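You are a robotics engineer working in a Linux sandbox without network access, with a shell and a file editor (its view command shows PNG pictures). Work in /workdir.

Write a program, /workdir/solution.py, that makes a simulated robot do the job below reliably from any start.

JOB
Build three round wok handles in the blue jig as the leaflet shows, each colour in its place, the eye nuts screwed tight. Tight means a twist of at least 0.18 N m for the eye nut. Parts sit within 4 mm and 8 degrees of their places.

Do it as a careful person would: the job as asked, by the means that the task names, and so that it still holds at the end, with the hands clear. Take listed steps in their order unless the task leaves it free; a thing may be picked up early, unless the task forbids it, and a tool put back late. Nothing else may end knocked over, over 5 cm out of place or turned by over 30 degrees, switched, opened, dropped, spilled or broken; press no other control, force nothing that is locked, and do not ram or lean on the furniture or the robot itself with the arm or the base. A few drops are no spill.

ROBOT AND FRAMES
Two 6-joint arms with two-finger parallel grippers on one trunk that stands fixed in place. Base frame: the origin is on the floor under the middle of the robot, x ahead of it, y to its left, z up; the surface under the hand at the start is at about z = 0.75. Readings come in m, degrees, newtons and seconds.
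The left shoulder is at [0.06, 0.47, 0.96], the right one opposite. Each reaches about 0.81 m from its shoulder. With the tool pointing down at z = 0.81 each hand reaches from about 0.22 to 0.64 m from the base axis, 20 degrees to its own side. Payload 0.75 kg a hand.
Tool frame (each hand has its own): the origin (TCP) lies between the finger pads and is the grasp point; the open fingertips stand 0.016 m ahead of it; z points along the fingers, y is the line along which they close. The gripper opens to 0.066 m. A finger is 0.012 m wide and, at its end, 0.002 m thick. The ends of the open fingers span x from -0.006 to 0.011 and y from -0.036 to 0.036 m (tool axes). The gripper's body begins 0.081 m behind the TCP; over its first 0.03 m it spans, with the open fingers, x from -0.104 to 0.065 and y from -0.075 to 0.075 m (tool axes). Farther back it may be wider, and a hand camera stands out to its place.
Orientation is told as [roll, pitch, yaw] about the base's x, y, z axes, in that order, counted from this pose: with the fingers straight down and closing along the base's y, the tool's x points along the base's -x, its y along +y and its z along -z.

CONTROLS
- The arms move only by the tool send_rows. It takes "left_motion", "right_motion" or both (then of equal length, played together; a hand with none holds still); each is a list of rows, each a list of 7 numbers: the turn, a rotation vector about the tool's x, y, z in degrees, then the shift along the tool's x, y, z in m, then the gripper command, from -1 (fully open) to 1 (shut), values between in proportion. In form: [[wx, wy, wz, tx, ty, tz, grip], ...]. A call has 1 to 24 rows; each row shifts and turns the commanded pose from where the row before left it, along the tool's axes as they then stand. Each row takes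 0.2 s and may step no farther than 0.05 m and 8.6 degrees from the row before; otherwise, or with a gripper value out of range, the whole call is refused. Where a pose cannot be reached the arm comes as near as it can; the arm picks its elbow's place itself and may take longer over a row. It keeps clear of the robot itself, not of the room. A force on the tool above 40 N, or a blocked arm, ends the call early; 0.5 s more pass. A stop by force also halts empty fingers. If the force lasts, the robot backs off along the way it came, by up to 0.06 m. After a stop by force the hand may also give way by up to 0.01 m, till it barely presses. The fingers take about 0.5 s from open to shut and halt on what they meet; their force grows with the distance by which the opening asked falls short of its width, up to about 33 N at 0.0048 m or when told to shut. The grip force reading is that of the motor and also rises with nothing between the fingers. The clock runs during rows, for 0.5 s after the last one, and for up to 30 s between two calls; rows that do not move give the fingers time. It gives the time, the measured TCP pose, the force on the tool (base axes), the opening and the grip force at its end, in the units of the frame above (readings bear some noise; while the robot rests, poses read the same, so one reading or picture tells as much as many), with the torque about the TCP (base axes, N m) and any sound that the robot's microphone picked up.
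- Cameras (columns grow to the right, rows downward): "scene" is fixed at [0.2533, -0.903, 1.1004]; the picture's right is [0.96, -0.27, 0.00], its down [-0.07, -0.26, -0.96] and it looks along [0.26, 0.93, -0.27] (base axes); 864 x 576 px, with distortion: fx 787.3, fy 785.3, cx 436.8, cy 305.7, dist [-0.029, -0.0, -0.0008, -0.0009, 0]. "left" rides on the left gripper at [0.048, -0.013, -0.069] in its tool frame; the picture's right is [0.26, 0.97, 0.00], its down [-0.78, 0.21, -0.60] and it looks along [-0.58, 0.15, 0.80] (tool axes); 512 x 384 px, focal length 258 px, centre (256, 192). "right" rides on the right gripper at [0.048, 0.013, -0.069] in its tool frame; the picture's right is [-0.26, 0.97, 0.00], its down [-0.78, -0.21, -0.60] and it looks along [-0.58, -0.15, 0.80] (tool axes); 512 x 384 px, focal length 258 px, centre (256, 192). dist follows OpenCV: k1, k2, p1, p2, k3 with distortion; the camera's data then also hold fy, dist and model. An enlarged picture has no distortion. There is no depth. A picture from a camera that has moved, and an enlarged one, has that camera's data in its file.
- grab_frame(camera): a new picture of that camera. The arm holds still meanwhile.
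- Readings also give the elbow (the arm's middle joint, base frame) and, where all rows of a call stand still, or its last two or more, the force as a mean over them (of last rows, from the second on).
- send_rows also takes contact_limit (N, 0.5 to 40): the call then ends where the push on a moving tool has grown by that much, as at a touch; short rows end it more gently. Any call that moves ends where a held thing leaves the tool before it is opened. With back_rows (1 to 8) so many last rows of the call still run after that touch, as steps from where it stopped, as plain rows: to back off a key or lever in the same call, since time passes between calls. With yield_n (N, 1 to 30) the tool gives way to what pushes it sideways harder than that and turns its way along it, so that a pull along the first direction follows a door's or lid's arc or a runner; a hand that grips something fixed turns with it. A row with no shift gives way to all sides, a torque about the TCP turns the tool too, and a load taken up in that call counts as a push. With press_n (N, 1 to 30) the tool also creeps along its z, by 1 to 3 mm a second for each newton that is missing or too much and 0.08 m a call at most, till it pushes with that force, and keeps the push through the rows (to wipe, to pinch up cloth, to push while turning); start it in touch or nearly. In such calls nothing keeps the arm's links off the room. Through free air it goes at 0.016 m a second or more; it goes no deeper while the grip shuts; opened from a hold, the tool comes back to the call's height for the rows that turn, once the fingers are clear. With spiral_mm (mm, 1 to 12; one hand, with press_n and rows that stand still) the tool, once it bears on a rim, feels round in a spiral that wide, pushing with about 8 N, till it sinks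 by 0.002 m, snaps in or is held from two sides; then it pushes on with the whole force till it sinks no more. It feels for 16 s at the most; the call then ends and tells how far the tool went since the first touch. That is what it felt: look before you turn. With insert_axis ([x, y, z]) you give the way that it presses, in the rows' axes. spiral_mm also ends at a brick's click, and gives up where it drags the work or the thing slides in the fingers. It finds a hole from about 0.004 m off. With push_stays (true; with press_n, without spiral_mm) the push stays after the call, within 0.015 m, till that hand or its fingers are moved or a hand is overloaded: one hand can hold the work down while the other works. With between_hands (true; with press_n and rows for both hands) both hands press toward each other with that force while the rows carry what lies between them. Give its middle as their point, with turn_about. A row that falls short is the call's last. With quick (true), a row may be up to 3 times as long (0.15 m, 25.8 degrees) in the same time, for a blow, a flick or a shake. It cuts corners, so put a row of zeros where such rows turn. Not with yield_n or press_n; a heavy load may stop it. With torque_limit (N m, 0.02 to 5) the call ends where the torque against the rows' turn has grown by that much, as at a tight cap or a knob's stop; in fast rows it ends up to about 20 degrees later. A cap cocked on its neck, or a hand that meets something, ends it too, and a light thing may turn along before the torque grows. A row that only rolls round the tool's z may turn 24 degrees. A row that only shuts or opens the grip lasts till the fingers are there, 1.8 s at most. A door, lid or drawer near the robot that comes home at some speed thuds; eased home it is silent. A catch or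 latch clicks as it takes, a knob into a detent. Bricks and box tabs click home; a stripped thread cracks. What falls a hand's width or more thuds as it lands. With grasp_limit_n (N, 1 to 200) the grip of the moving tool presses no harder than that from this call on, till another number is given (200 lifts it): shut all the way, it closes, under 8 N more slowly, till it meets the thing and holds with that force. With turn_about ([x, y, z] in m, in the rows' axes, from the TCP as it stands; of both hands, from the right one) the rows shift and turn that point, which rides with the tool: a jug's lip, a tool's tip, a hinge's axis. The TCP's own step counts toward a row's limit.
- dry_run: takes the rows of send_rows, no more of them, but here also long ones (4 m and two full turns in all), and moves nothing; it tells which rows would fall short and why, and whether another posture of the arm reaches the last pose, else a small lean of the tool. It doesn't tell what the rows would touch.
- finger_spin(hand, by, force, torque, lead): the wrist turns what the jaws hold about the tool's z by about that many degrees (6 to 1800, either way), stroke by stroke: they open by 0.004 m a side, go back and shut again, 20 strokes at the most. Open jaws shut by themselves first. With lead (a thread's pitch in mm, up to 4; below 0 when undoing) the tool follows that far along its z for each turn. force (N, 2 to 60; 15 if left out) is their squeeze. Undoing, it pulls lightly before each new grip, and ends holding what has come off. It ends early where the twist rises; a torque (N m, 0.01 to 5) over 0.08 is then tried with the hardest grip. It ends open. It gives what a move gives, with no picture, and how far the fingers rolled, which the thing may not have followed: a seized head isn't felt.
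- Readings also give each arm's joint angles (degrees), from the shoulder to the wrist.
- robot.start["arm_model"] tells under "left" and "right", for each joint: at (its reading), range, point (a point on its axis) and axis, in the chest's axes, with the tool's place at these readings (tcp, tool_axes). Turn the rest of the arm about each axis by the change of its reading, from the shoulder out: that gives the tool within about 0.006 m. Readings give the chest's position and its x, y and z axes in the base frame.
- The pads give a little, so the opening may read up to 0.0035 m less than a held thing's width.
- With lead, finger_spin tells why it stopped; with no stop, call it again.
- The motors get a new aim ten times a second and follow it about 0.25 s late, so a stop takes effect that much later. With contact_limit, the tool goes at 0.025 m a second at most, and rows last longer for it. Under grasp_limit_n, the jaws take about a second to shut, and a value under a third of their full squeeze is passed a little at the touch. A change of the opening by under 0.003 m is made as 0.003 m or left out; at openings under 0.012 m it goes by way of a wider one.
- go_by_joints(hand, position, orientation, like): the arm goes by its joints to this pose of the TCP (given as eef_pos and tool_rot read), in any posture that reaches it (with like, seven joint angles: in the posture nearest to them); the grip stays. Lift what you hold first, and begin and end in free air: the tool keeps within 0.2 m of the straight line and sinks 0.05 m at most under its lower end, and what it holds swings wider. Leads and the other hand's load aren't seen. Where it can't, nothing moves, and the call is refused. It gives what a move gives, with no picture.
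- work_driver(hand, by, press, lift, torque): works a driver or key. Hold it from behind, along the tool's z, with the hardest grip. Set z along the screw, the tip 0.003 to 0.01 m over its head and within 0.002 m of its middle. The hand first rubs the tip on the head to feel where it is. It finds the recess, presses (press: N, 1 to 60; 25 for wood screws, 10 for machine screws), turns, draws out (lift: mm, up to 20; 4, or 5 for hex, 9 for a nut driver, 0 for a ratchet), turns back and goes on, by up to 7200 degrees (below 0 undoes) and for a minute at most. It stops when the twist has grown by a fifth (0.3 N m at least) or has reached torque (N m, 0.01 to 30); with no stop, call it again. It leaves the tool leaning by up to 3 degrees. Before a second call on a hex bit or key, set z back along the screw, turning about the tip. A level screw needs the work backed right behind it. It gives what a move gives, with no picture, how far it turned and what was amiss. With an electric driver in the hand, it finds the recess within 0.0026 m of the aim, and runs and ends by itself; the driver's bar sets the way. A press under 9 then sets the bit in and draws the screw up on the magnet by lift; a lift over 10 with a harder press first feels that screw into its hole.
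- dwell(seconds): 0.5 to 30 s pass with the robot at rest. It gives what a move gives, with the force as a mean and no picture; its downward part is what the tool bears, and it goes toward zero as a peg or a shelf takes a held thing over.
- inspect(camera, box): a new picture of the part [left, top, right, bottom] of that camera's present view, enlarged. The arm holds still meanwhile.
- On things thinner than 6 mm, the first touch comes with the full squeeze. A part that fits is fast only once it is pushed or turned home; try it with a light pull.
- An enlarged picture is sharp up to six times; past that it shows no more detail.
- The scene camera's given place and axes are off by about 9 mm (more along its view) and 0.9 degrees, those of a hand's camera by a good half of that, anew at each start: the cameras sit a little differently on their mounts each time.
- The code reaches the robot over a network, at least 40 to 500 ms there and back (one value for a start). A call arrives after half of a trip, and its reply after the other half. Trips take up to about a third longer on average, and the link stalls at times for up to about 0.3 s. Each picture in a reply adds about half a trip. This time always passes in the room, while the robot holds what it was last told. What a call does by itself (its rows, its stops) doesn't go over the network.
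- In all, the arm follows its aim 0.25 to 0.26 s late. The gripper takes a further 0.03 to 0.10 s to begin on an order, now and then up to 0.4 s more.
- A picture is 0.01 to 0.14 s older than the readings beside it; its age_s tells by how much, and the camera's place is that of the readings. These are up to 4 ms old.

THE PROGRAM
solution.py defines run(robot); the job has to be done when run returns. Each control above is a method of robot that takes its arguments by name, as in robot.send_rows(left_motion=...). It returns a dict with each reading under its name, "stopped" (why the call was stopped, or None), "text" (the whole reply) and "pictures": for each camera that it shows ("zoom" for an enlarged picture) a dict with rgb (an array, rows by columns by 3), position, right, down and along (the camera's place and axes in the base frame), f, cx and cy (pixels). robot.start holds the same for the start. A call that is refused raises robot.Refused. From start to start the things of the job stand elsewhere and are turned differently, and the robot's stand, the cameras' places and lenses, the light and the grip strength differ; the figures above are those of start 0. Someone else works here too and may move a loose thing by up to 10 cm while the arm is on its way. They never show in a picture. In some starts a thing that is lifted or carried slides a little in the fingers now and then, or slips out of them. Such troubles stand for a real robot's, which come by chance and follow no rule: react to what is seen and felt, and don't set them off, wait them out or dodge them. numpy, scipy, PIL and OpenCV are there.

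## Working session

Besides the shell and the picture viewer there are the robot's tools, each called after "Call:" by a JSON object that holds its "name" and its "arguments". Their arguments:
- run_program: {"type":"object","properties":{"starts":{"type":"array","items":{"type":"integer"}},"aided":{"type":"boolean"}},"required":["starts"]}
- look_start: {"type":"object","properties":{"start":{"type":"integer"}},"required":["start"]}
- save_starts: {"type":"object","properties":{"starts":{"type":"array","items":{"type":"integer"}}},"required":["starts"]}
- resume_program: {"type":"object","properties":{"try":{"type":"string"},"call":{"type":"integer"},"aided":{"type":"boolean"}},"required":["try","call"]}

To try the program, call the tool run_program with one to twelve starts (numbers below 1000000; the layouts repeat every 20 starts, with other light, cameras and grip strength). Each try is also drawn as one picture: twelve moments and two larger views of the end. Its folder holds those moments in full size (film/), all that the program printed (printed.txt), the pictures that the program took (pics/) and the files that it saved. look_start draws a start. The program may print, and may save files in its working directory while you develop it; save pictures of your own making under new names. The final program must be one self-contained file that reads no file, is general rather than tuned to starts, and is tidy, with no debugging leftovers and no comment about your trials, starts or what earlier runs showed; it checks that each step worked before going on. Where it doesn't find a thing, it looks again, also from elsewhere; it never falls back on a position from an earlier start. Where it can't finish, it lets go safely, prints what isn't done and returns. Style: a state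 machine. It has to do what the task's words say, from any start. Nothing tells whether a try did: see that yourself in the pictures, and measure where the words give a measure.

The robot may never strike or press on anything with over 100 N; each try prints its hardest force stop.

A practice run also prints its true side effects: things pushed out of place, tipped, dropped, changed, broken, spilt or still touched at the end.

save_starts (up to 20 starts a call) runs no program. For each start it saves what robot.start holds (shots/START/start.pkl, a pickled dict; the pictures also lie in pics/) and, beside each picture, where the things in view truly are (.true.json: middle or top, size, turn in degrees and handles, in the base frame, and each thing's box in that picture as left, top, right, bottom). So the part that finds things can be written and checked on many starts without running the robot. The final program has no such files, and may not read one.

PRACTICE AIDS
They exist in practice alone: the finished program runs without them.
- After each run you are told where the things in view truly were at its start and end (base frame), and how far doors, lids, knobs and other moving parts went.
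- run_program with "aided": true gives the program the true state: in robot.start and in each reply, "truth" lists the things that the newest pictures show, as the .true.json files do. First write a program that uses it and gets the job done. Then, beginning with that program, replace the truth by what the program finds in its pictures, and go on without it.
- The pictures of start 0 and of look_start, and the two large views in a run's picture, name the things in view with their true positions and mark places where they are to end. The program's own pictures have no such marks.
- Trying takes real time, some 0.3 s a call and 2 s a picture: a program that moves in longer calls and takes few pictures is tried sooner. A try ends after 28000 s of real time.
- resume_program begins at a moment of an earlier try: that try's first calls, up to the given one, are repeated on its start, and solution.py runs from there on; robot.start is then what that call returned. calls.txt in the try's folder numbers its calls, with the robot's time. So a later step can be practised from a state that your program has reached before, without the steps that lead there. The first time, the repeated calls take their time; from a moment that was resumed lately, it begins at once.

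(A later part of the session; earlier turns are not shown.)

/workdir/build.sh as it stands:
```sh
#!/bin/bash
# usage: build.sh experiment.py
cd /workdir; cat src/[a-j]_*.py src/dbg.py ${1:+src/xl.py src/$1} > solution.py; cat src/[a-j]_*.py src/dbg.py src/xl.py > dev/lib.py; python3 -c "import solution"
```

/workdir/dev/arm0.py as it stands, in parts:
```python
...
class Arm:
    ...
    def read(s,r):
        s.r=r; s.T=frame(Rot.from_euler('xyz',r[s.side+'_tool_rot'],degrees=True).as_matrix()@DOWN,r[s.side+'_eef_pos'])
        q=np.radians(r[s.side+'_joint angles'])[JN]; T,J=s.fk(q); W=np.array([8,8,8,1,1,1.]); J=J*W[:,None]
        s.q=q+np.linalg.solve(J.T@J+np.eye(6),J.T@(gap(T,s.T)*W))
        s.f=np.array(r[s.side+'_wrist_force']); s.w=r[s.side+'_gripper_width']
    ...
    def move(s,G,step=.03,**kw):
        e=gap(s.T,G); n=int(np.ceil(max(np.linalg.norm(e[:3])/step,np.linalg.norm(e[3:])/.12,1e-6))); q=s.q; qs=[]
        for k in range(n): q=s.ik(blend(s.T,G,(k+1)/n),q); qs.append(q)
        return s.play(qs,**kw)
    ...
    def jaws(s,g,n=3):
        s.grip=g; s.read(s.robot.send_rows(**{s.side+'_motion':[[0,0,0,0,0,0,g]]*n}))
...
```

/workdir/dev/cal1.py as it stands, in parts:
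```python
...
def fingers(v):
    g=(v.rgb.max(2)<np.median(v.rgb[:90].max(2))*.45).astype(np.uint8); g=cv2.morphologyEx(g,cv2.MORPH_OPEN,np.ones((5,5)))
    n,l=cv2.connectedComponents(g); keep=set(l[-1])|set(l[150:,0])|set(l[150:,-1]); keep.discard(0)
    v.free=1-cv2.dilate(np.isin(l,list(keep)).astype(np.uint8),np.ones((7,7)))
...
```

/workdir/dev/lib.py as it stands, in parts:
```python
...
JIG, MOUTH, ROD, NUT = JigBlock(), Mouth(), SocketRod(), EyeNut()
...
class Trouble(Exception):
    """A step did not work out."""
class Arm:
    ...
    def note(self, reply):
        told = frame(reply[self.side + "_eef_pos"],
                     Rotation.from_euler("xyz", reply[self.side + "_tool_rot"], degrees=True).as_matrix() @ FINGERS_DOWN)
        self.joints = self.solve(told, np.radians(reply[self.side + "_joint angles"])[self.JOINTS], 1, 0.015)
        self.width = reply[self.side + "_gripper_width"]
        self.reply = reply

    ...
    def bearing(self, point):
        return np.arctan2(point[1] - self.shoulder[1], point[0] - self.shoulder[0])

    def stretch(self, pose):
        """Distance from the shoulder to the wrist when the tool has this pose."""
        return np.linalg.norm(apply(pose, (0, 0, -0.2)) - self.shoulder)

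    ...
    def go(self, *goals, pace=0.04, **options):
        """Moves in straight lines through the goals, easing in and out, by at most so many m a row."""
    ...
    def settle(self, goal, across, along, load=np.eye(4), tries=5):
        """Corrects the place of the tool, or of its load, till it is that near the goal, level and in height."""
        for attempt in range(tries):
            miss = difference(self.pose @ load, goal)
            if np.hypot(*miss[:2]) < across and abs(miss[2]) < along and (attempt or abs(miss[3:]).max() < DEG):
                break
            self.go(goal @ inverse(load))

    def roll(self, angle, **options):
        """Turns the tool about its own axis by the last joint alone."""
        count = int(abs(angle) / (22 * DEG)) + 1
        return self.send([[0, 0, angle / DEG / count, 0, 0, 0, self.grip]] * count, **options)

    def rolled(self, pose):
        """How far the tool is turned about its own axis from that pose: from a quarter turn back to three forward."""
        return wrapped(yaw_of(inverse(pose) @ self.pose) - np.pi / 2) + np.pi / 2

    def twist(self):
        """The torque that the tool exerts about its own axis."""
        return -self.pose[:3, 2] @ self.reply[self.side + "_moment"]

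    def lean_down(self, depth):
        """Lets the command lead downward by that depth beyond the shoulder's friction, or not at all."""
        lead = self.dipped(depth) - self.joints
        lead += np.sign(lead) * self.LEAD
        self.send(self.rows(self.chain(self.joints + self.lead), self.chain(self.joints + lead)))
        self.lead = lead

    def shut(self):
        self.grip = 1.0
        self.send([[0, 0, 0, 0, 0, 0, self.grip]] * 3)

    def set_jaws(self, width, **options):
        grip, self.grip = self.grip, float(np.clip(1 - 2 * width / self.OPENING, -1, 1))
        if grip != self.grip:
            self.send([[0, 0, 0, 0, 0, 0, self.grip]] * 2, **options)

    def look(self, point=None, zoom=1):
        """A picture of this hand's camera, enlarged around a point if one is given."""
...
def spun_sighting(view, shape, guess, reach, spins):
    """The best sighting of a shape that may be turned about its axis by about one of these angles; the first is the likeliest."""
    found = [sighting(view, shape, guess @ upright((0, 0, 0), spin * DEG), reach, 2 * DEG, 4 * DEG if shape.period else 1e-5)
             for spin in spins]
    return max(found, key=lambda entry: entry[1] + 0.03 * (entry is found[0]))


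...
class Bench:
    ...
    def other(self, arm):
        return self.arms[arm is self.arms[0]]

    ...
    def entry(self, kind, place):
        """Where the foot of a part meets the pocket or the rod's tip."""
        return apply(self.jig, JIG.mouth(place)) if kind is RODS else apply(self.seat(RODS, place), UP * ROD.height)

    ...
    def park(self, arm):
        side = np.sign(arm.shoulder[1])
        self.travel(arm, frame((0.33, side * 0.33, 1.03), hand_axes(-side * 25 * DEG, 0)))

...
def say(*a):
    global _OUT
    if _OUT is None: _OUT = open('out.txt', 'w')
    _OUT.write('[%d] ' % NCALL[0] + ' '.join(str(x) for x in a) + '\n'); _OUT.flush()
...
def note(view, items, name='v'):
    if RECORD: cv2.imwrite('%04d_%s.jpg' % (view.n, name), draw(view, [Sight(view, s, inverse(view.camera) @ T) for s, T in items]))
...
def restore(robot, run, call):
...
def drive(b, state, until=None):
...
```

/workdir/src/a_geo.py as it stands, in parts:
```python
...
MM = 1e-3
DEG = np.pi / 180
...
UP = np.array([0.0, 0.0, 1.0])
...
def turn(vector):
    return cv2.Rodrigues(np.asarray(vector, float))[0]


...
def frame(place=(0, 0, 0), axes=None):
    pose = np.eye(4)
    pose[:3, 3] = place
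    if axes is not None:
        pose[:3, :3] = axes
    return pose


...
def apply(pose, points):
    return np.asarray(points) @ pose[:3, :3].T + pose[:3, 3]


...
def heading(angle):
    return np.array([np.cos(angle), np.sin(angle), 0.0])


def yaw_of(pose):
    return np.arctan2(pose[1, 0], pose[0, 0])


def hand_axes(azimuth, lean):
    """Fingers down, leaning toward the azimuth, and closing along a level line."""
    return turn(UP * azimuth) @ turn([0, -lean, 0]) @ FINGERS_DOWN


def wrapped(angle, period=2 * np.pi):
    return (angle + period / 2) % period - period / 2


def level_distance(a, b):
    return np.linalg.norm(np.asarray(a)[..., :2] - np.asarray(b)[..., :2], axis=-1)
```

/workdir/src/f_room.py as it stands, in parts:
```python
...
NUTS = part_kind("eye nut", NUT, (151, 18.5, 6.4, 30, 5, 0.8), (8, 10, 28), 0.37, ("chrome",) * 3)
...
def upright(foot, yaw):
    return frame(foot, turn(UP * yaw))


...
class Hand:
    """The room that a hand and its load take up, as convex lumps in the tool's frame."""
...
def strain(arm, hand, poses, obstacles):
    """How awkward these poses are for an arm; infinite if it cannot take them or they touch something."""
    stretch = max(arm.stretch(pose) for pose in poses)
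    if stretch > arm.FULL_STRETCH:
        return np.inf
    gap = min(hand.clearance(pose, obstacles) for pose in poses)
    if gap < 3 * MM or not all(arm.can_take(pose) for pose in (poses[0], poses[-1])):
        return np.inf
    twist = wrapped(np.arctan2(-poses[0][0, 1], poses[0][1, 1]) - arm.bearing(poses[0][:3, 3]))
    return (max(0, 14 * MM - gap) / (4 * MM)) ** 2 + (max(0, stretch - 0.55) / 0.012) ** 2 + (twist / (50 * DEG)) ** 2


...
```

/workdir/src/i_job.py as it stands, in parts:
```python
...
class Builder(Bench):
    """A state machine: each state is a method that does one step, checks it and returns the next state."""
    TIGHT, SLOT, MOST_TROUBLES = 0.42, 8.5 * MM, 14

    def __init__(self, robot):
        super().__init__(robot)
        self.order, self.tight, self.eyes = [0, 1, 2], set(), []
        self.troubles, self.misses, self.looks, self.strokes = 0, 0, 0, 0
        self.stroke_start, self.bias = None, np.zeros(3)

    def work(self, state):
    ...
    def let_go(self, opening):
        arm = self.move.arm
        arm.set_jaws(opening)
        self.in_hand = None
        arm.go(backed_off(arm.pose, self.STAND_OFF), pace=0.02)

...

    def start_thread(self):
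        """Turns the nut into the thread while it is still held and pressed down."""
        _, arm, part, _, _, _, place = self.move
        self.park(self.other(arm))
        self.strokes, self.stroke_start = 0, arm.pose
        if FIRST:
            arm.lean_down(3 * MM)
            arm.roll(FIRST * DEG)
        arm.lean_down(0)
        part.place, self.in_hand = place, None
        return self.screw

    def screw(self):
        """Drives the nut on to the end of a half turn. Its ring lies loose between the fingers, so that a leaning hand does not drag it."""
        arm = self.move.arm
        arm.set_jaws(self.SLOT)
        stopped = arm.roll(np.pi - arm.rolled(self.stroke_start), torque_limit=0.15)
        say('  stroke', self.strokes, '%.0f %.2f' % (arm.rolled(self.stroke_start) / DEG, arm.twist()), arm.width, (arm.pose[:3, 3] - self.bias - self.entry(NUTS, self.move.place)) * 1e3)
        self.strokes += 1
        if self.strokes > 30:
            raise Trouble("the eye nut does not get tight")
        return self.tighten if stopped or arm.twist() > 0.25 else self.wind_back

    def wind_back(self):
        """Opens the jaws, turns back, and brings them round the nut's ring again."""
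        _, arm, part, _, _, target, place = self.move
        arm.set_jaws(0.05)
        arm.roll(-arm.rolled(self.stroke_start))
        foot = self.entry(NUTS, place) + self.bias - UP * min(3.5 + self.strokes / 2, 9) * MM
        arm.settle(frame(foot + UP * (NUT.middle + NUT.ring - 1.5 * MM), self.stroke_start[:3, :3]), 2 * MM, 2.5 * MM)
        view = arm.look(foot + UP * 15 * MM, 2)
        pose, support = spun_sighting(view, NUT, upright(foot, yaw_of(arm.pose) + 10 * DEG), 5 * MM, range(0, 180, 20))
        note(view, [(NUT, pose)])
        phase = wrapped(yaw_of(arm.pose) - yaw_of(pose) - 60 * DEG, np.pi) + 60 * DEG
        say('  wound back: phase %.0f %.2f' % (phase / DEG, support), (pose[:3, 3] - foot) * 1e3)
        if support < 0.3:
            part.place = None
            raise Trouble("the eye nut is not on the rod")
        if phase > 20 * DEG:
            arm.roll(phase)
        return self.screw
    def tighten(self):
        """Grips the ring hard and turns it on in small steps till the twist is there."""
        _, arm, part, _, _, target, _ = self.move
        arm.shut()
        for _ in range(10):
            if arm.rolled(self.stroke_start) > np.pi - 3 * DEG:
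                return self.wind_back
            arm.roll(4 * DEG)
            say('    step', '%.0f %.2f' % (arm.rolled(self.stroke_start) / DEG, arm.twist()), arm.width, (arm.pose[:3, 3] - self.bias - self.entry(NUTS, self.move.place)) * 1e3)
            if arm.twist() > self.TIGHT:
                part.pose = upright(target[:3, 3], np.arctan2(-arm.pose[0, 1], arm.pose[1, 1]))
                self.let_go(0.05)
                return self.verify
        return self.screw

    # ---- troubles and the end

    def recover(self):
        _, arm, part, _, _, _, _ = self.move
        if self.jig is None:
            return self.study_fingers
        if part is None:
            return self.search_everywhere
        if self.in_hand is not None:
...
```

```bash
cd /workdir; python3 - <<'EOF'
p='src/i_job.py'; s=open(p).read()
a=s.index('    def start_thread(self'); b=s.index('    # ---- troubles and the end')
s=s[:a]+'''    def start_thread(self):
        _, arm, part, _, _, _, place = self.move
        self.park(self.other(arm))
        arm.lean_down(0)
        self.strokes, self.stroke_start, self.snug = 0, arm.pose, False
        part.place, self.in_hand = place, None
        return self.screw

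    def round_ring(self, axes):
        """The tool's pose, with these axes, that has the top of the nut's ring between the pads."""
        depth = min(3.5 + self.strokes / 2, 9) * MM
        return frame(self.entry(NUTS, self.move.place) + self.bias + UP * (NUT.middle + NUT.ring - 1.5 * MM - depth), axes)

    def screw(self):
        """Drives the nut on to the end of a half turn. The fingers barely hold its ring, so that a leaning hand does not drag it."""
        arm = self.move.arm
        arm.set_jaws(self.SLOT)
        stopped = arm.roll(np.pi - arm.rolled(self.stroke_start), torque_limit=0.12)
        say('  stroke', self.strokes, '%.0f %.2f' % (arm.rolled(self.stroke_start) / DEG, arm.twist()), arm.width, (arm.pose - self.round_ring(None))[:3, 3] * 1e3)
        self.strokes, self.snug = self.strokes + 1, bool(stopped) or arm.twist() > 0.22 or self.strokes > 14
        if self.strokes > 26:
            raise Trouble("the eye nut does not get tight")
        return self.wind_back

    def wind_back(self):
        """Opens the jaws, turns back, and looks whether the nut has followed the fingers."""
        _, arm, part, _, _, target, _ = self.move
        expected, goal = jaw_heading(arm.pose) + 5 * DEG, self.round_ring(self.stroke_start[:3, :3])
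        arm.set_jaws(0.05)
        arm.roll(-arm.rolled(goal))
        arm.settle(goal, 2 * MM, 2.5 * MM)
        guess = upright(goal[:3, 3] - UP * (NUT.middle + NUT.ring - 1.5 * MM), expected)
        view = arm.look(apply(guess, UP * 15 * MM), 2)
        pose, support = spun_sighting(view, NUT, guess, 5 * MM, range(0, 180, 15))
        note(view, [(NUT, pose)])
        say('  wound back: lag %.0f phase %.0f %.2f' % (wrapped(yaw_of(pose) - expected, np.pi) / DEG, roll_into_plane(arm.pose, yaw_of(pose)) / DEG, support), (pose - guess)[:3, 3] * 1e3)
        if support < 0.3:
            part.place = None
            raise Trouble("the eye nut is not on the rod")
        part.pose = upright(target[:3, 3], yaw_of(pose))
        if self.snug or abs(wrapped(part.yaw - expected, np.pi)) > 25 * DEG:
            return self.face_ring
        if abs(phase := roll_into_plane(arm.pose, part.yaw)) > 15 * DEG:
            arm.roll(phase)
        return self.screw

    def face_ring(self):
        """Leans the hand as nearly in the ring's plane as it can, where a hard grip is true, and takes the ring."""
        _, arm, part, lean, _, _, _ = self.move
        hand, obstacles, options = Hand(arm, 0.05), self.obstacles(part), [(np.inf, arm.pose)]
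        for swing, slant in product(np.arange(-60, 61, 10) * DEG, np.arange(4 * DEG, lean + 9 * DEG, 4 * DEG)):
            pose = self.round_ring(hand_axes(arm.bearing(part.foot) + swing, slant))
            pose = pose @ upright((0, 0, 0), wrapped(roll_into_plane(pose, part.yaw), np.pi))
            askew = abs((pose @ upright((0, 0, 0), 10 * DEG))[2, 1])
            options.append((0.3 * strain(arm, hand, [pose], obstacles) + (askew / (6 * DEG)) ** 2 + slant, pose))
        goal = min(options, key=lambda option: option[0])[1]
        say('  face: lean %.0f askew %.0f stretch %.3f' % (np.arccos(-goal[2, 2]) / DEG, goal[2, 1] / DEG, arm.stretch(goal)))
        arm.go(goal, pace=0.02)
        arm.settle(goal, 1.5 * MM, 2 * MM)
        arm.shut()
        self.snug = False
        return self.tighten

    def tighten(self):
        """Turns the nut on in small steps till the twist is there."""
        _, arm, part, _, _, target, _ = self.move
        for _ in range(12):
            arm.roll(4 * DEG)
            say('    step', '%.0f %.2f' % (jaw_heading(arm.pose) / DEG, arm.twist()), arm.width, (arm.pose - self.round_ring(None))[:3, 3] * 1e3)
            if arm.twist() > self.TIGHT:
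                part.pose = upright(target[:3, 3], jaw_heading(arm.pose))
                self.let_go(0.05)
                return self.verify
        self.snug = arm.twist() > 0.2
        return self.wind_back

'''+s[b:]
s=s.replace("np.arctan2(-arm.pose[0, 1], arm.pose[1, 1])","jaw_heading(arm.pose)")
s=s.replace("self.stroke_start, self.bias = None, np.zeros(3)","self.stroke_start, self.bias, self.snug = None, np.zeros(3), False")
s=s.replace("0.42, 8.5 * MM, 14","0.42, 5.5 * MM, 14")
open(p,'w').write(s)
p='src/a_geo.py'; s=open(p).read()
s=s.replace('''def level_distance(''','''def jaw_heading(pose):
    """The level direction of the plane between the jaws."""
    return np.arctan2(-pose[0, 1], pose[1, 1])


def roll_into_plane(pose, yaw):
    """The roll, from a little back to most of a half turn on, that lines the jaws up with an upright plane."""
    along_x, along_y, _ = heading(yaw + np.pi / 2) @ pose[:3, :3]
    return wrapped(np.arctan2(-along_x, along_y) - 60 * DEG, np.pi) + 60 * DEG


def level_distance(''')
open(p,'w').write(s)
p='src/f_room.py'; s=open(p).read()
s=s.replace("np.arctan2(-poses[0][0, 1], poses[0][1, 1])","jaw_heading(poses[0])")
open(p,'w').write(s)
EOF
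cat > src/x12.py <<'EOF'
def run2(robot):
    b, state = restore(robot, '024_start22', 702); arm = b.move.arm
    b.start_thread()
    for k, w in enumerate((5.5, 5.5, 4.5, 4.5, 6.5, 6.5, 3, 3, 5.5, 4.5)):
        arm.set_jaws(w * MM); p0 = arm.pose; T = []
        for i in range(4):
            arm.roll((i + 1) * np.pi / 4 - arm.rolled(b.stroke_start)); T.append((arm.twist(), arm.width * 1e3, np.linalg.norm((arm.pose - p0)[:3, 3]) * 1e3))
        say('slot', w, *np.array(T).T); b.strokes += 1; b.wind_back()
    drive(b, b.screw); say('end', b.arms[0].reply['clock'], time.process_time())
EOF
./build.sh x12.py
```

```text
(no output)
```

Call:
{"name": "resume_program", "arguments": {"try": "024_start22", "call": 702, "aided": true}}

```text
start 22: the program ran to its end; ended at 1990 s after 239 calls; force stops 2, the hardest at 40 N; side effects: none; picture: runs/025_start22/film.png
truly, at the start (base frame, m): socket rod middle [0.623, 0.285, 0.834], turned -90.0 degrees; flame guard middle [0.554, 0.341, 0.756], turned -87.0 degrees; beech long grip middle [0.597, -0.297, 0.781], turned -122.0 degrees; red grip band middle [0.355, 0.055, 0.756], turned -101.0 degrees; green grip end middle [0.413, -0.387, 0.765], turned -61.0 degrees; socket rod middle [0.623, 0.225, 0.834], turned -90.0 degrees; flame guard middle [0.537, 0.258, 0.756], turned -103.0 degrees; green long grip middle [0.627, -0.4, 0.781], turned -78.0 degrees; white grip band middle [0.466, 0.291, 0.756], turned -77.0 degrees; black grip end middle [0.534, -0.301, 0.765], turned -69.0 degrees; socket rod middle [0.623, 0.165, 0.834], turned -90.0 degrees; flame guard middle [0.605, 0.05, 0.756], turned -117.0 degrees; black long grip middle [0.632, -0.204, 0.781], turned -80.0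 degrees; yellow grip band middle [0.443, 0.144, 0.756], turned -107.0 degrees; beech grip end middle [0.427, -0.113, 0.765], turned -81.0 degrees; eye nut middle [0.363, -0.177, 0.77], turned -57.0 degrees
truly, at the end (base frame, m): socket rod middle [0.498, -0.115, 0.836], turned -92.0 degrees; flame guard middle [0.498, 0.055, 0.797], turned -115.0 degrees; beech long grip middle [0.497, 0.055, 0.834], turned -45.0 degrees; red grip band middle [0.498, 0.055, 0.871], turned -89.0 degrees; green grip end middle [0.498, 0.055, 0.892], turned 37.0 degrees; socket rod middle [0.498, -0.03, 0.836], turned -93.0 degrees; flame guard middle [0.498, -0.03, 0.797], turned 179.0 degrees; green long grip middle [0.498, -0.03, 0.834], turned -51.0 degrees; white grip band middle [0.498, -0.03, 0.871], turned -68.0 degrees; black grip end middle [0.498, -0.03, 0.892], turned -38.0 degrees; socket rod middle [0.498, 0.055, 0.836], turned -90.0 degrees; flame guard middle [0.498, -0.115, 0.797], turned 163.0 degrees; black long grip middle [0.498, -0.115, 0.834], turned -72.0 degrees; yellow grip band middle [0.498, -0.115, 0.871], turned -155.0 degrees; beech grip end middle [0.498, -0.115, 0.892], turned -87.0 degrees; eye nut middle [0.498, -0.03, 0.927], turned -159.0 degrees
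```

```bash
cd /workdir; grep -vE "miss|in hand|grip off|measure|post_w|set_down" runs/025*/out.txt | cut -c1-130
```

```text
[709] slot 5.5 [ 0.03 -0.05  0.03  0.02] [6.1 5.4 5.4 5.4] [0.8  0.92 1.36 1.47]
[712]   wound back: lag -0 phase -4 0.60 [ 0.51  1.33 -1.09]
[717] slot 5.5 [0.   0.06 0.03 0.07] [6.5 5.8 6.1 5.8] [0.2  0.99 1.4  1.52]
[721]   wound back: lag 2 phase -5 0.58 [ 0.2   1.14 -1.09]
[726] slot 4.5 [ 0.06 -0.02  0.12  0.12] [6.8 4.  3.6 2.2] [0.7  1.81 5.51 5.62]
[730]   wound back: lag -3 phase -0 0.64 [ 0.54  1.94 -1.47]
[735] slot 4.5 [ 0.15 -0.05  0.02  0.01] [6.5 4.7 4.7 4.3] [1.69 2.05 2.62 2.37]
[739]   wound back: lag -0 phase -3 0.59 [ 0.38  1.63 -1.89]
[744] slot 6.5 [0.05 0.1  0.01 0.13] [11.5  5.8  6.5  6.5] [1.62 1.78 1.87 1.47]
[747]   wound back: lag 4 phase -9 0.59 [ 0.24  1.4  -1.44]
[752] slot 6.5 [ 0.13  0.1   0.05 -0.  ] [5.8 6.5 6.8 6.8] [2.23 1.71 1.76 1.73]
[755]   wound back: lag 5 phase -9 0.58 [ 0.2   1.31 -1.37]
[760] slot 3 [0.11 0.02 0.1  0.08] [4.  4.3 4.3 3.6] [0.97 1.22 1.42 1.14]
[764]   wound back: lag -2 phase -2 0.63 [ 0.77  1.88 -1.31]
[769] slot 3 [0.16 0.02 0.09 0.06] [6.1 4.3 4.3 3.6] [1.76 2.54 2.6  2.66]
[772]   wound back: lag -2 phase -3 0.60 [ 0.51  1.58 -1.35]
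[777] slot 5.5 [ 0.17  0.06 -0.02  0.08] [6.1 5.8 5.  5.8] [1.23 1.33 1.13 1.67]
[780]   wound back: lag 2 phase -7 0.63 [-0.09  1.2  -1.32]
[785] slot 4.5 [ 0.05  0.   -0.    0.11] [5.8 5.  5.  5. ] [1.2  1.31 1.2  0.95]
[788]   wound back: lag -1 phase -5 0.59 [-0.16  0.83 -1.42]
[790]   stroke 10 180 -0.03 0.0058 [ 1.01 -0.93 -0.4 ]
[793]   wound back: lag -4 phase -1 0.63 [-0.04  1.15 -1.33]
[795]   stroke 11 179 0.08 0.0068 [ 0.68 -1.4  -1.12]
[798]   wound back: lag 9 phase -14 0.59 [ 0.5   1.34 -1.98]
[800]   stroke 12 179 -0.01 0.0047 [ 2.12 -0.88  1.  ]
[803]   wound back: lag -16 phase 10 0.51 [-0.38 -0.03 -1.21]
[805]   stroke 13 180 0.05 0.0061 [ 2.92 -2.02  1.33]
[809]   wound back: lag -41 phase 33 0.53 [ 0.02  0.67 -1.31]
[809] face_ring
[809]   face: lean 32 askew -4 stretch 0.555
[811] tighten
[812]     step 19 0.27 0.0029 [-3.1   1.11 -0.09]
[813]     step 17 0.51 0.0029 [-3.03  0.99 -0.2 ]
[817]   on tip: aside -0.0 sunk 9.5 0.58 0.87
[817] approach right chrome eye nut to None lean 8 az 300 cost 13.7 [ 0.47 -0.31  0.75] t 1700.3
[822]   standing [-4.43  0.63  0.  ] -2.5 0.64 0.25 [([0.498, -0.03, 0.927], -159.0, 0, [0.907, 0.947])]
[843] approach left chrome eye nut to 0 lean 24 az -90 cost 2.7 [ 0.3  -0.02  0.75] t 1751.8
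[848]   standing [4.27 6.08 0.  ] -4.1 0.19 0.17 [([0.498, -0.03, 0.927], -159.0, 0, [0.907, 0.947])]
[848] TROUBLE approach the chrome eye nut is not where it was
[848] recover
[848] search_nearby
[863]   found chrome eye nut [0.32 0.01 0.75] 150 0.42
[863]   truth [([0.498, -0.03, 0.927], -159.0, 0, [0.907, 0.947])]
[863] approach left chrome eye nut to 0 lean 24 az 330 cost 2.8 [0.32 0.01 0.75] t 1796.6
[867]   standing [-3.08 -0.77  0.  ] -0.2 0.24 0.26 [([0.498, -0.03, 0.927], -159.0, 0, [0.907, 0.947])]
[867] TROUBLE approach the chrome eye nut is not where it was
[867] recover
[867] search_nearby
[882]   found chrome eye nut [0.32 0.   0.75] 149 0.41
[882]   truth [([0.498, -0.03, 0.927], -159.0, 0, [0.907, 0.947])]
[882] approach left chrome eye nut to 0 lean 24 az 329 cost 2.8 [0.32 0.   0.75] t 1846.6
[885]   standing [-2.07  1.22  0.  ] 6.5 0.28 0.15 [([0.498, -0.03, 0.927], -159.0, 0, [0.907, 0.947])]
[885] TROUBLE approach the chrome eye nut is not where it was
[885] recover
[885] search_nearby
[900]   found chrome eye nut [ 0.32 -0.01  0.75] 60 0.42
[900]   truth [([0.498, -0.03, 0.927], -159.0, 0, [0.907, 0.947])]
[900] approach left chrome eye nut to 0 lean 24 az 240 cost 3.7 [ 0.32 -0.01  0.75] t 1890.3
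[904]   standing [-0.56 -4.81  0.  ] -2.0 0.31 0.23 [([0.498, -0.03, 0.927], -159.0, 0, [0.907, 0.947])]
[904] TROUBLE approach the chrome eye nut is not where it was
[904] recover
[904] search_nearby
[918]   found chrome eye nut [0.32 0.   0.75] 88 0.40
[918]   truth [([0.498, -0.03, 0.927], -159.0, 0, [0.907, 0.947])]
[918] approach left chrome eye nut to 0 lean 24 az 268 cost 2.8 [0.32 0.   0.75] t 1930.3
[922]   standing [1.67 5.41 0.  ] -1.5 0.31 0.19 [([0.498, -0.03, 0.927], -159.0, 0, [0.907, 0.947])]
[922] TROUBLE approach the chrome eye nut is not where it was
[922] recover
[922] search_nearby
[937]   found chrome eye nut [ 0.32 -0.01  0.75] 60 0.40
[937]   truth [([0.498, -0.03, 0.927], -159.0, 0, [0.907, 0.947])]
[937] approach left chrome eye nut to 0 lean 24 az 240 cost 3.8 [ 0.32 -0.01  0.75] t 1980.3
[941]   standing [ 0.6  -4.88  0.  ] 2.5 0.32 0.25 [([0.498, -0.03, 0.927], -159.0, 0, [0.907, 0.947])]
[941] TROUBLE approach the chrome eye nut is not where it was
[941] end 1989.9 20.659429222
```

```bash
cd /workdir; ls; ls src dev; wc -l src/*.py; cat build.sh
```

```text
build.sh
dev
last.sh
mont.py
pics
runs
shots
solution.py
src
src_bak1
src_bak2
start0
v
dev:
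arm0.py
ba0.py
ba1.py
base.py
cal0.pkl
cal1.pkl
cal1.py
cal2.py
cal3.pkl
fing.py
geo0.py
jigs.pkl
jigs.py
kin0.py
lib.py
log4.pkl
meta4.pkl
off.py
state1.pkl
state3.pkl
stock0.pkl
stock10.pkl
stock12.pkl
stock13.pkl
stock2.pkl
stock4.pkl
stock5.pkl
stock6.pkl
stock8.pkl
stock9.pkl
t1.py
t10.py
t11.py
t12.py
t13.py
t14.py
t15.py
t16.py
t17.py
t18.py
t19.py
t2.py
t20.py
t21.py
t22.py
t22b.py
t23.py
t24.py
t25.py
t3.py
t4.py
t5.py
t6.py
t7.py
t8.py
t9.py
vis0.py

src:
a_geo.py
b_shapes.py
c_view.py
d_arm.py
dbg.py
e_calib.py
f_room.py
g_find.py
h_bench.py
i_job.py
x1.py
x10.py
x11.py
x12.py
x2.py
x3.py
x4.py
x5.py
x6.py
x7.py
x8.py
x9.py
xl.py
   106 src/a_geo.py
   169 src/b_shapes.py
   173 src/c_view.py
   206 src/d_arm.py
    43 src/dbg.py
    95 src/e_calib.py
   136 src/f_room.py
   111 src/g_find.py
   211 src/h_bench.py
   406 src/i_job.py
    46 src/x1.py
     7 src/x10.py
    14 src/x11.py
     9 src/x12.py
    32 src/x2.py
    19 src/x3.py
    24 src/x4.py
    16 src/x5.py
     5 src/x6.py
    16 src/x7.py
    16 src/x8.py
     4 src/x9.py
    70 src/xl.py
  1934 total
#!/bin/bash
# usage: build.sh experiment.py
cd /workdir; cat src/[a-j]_*.py src/dbg.py ${1:+src/xl.py src/$1} > solution.py; cat src/[a-j]_*.py src/dbg.py src/xl.py > dev/lib.py; python3 -c "import solution"
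```

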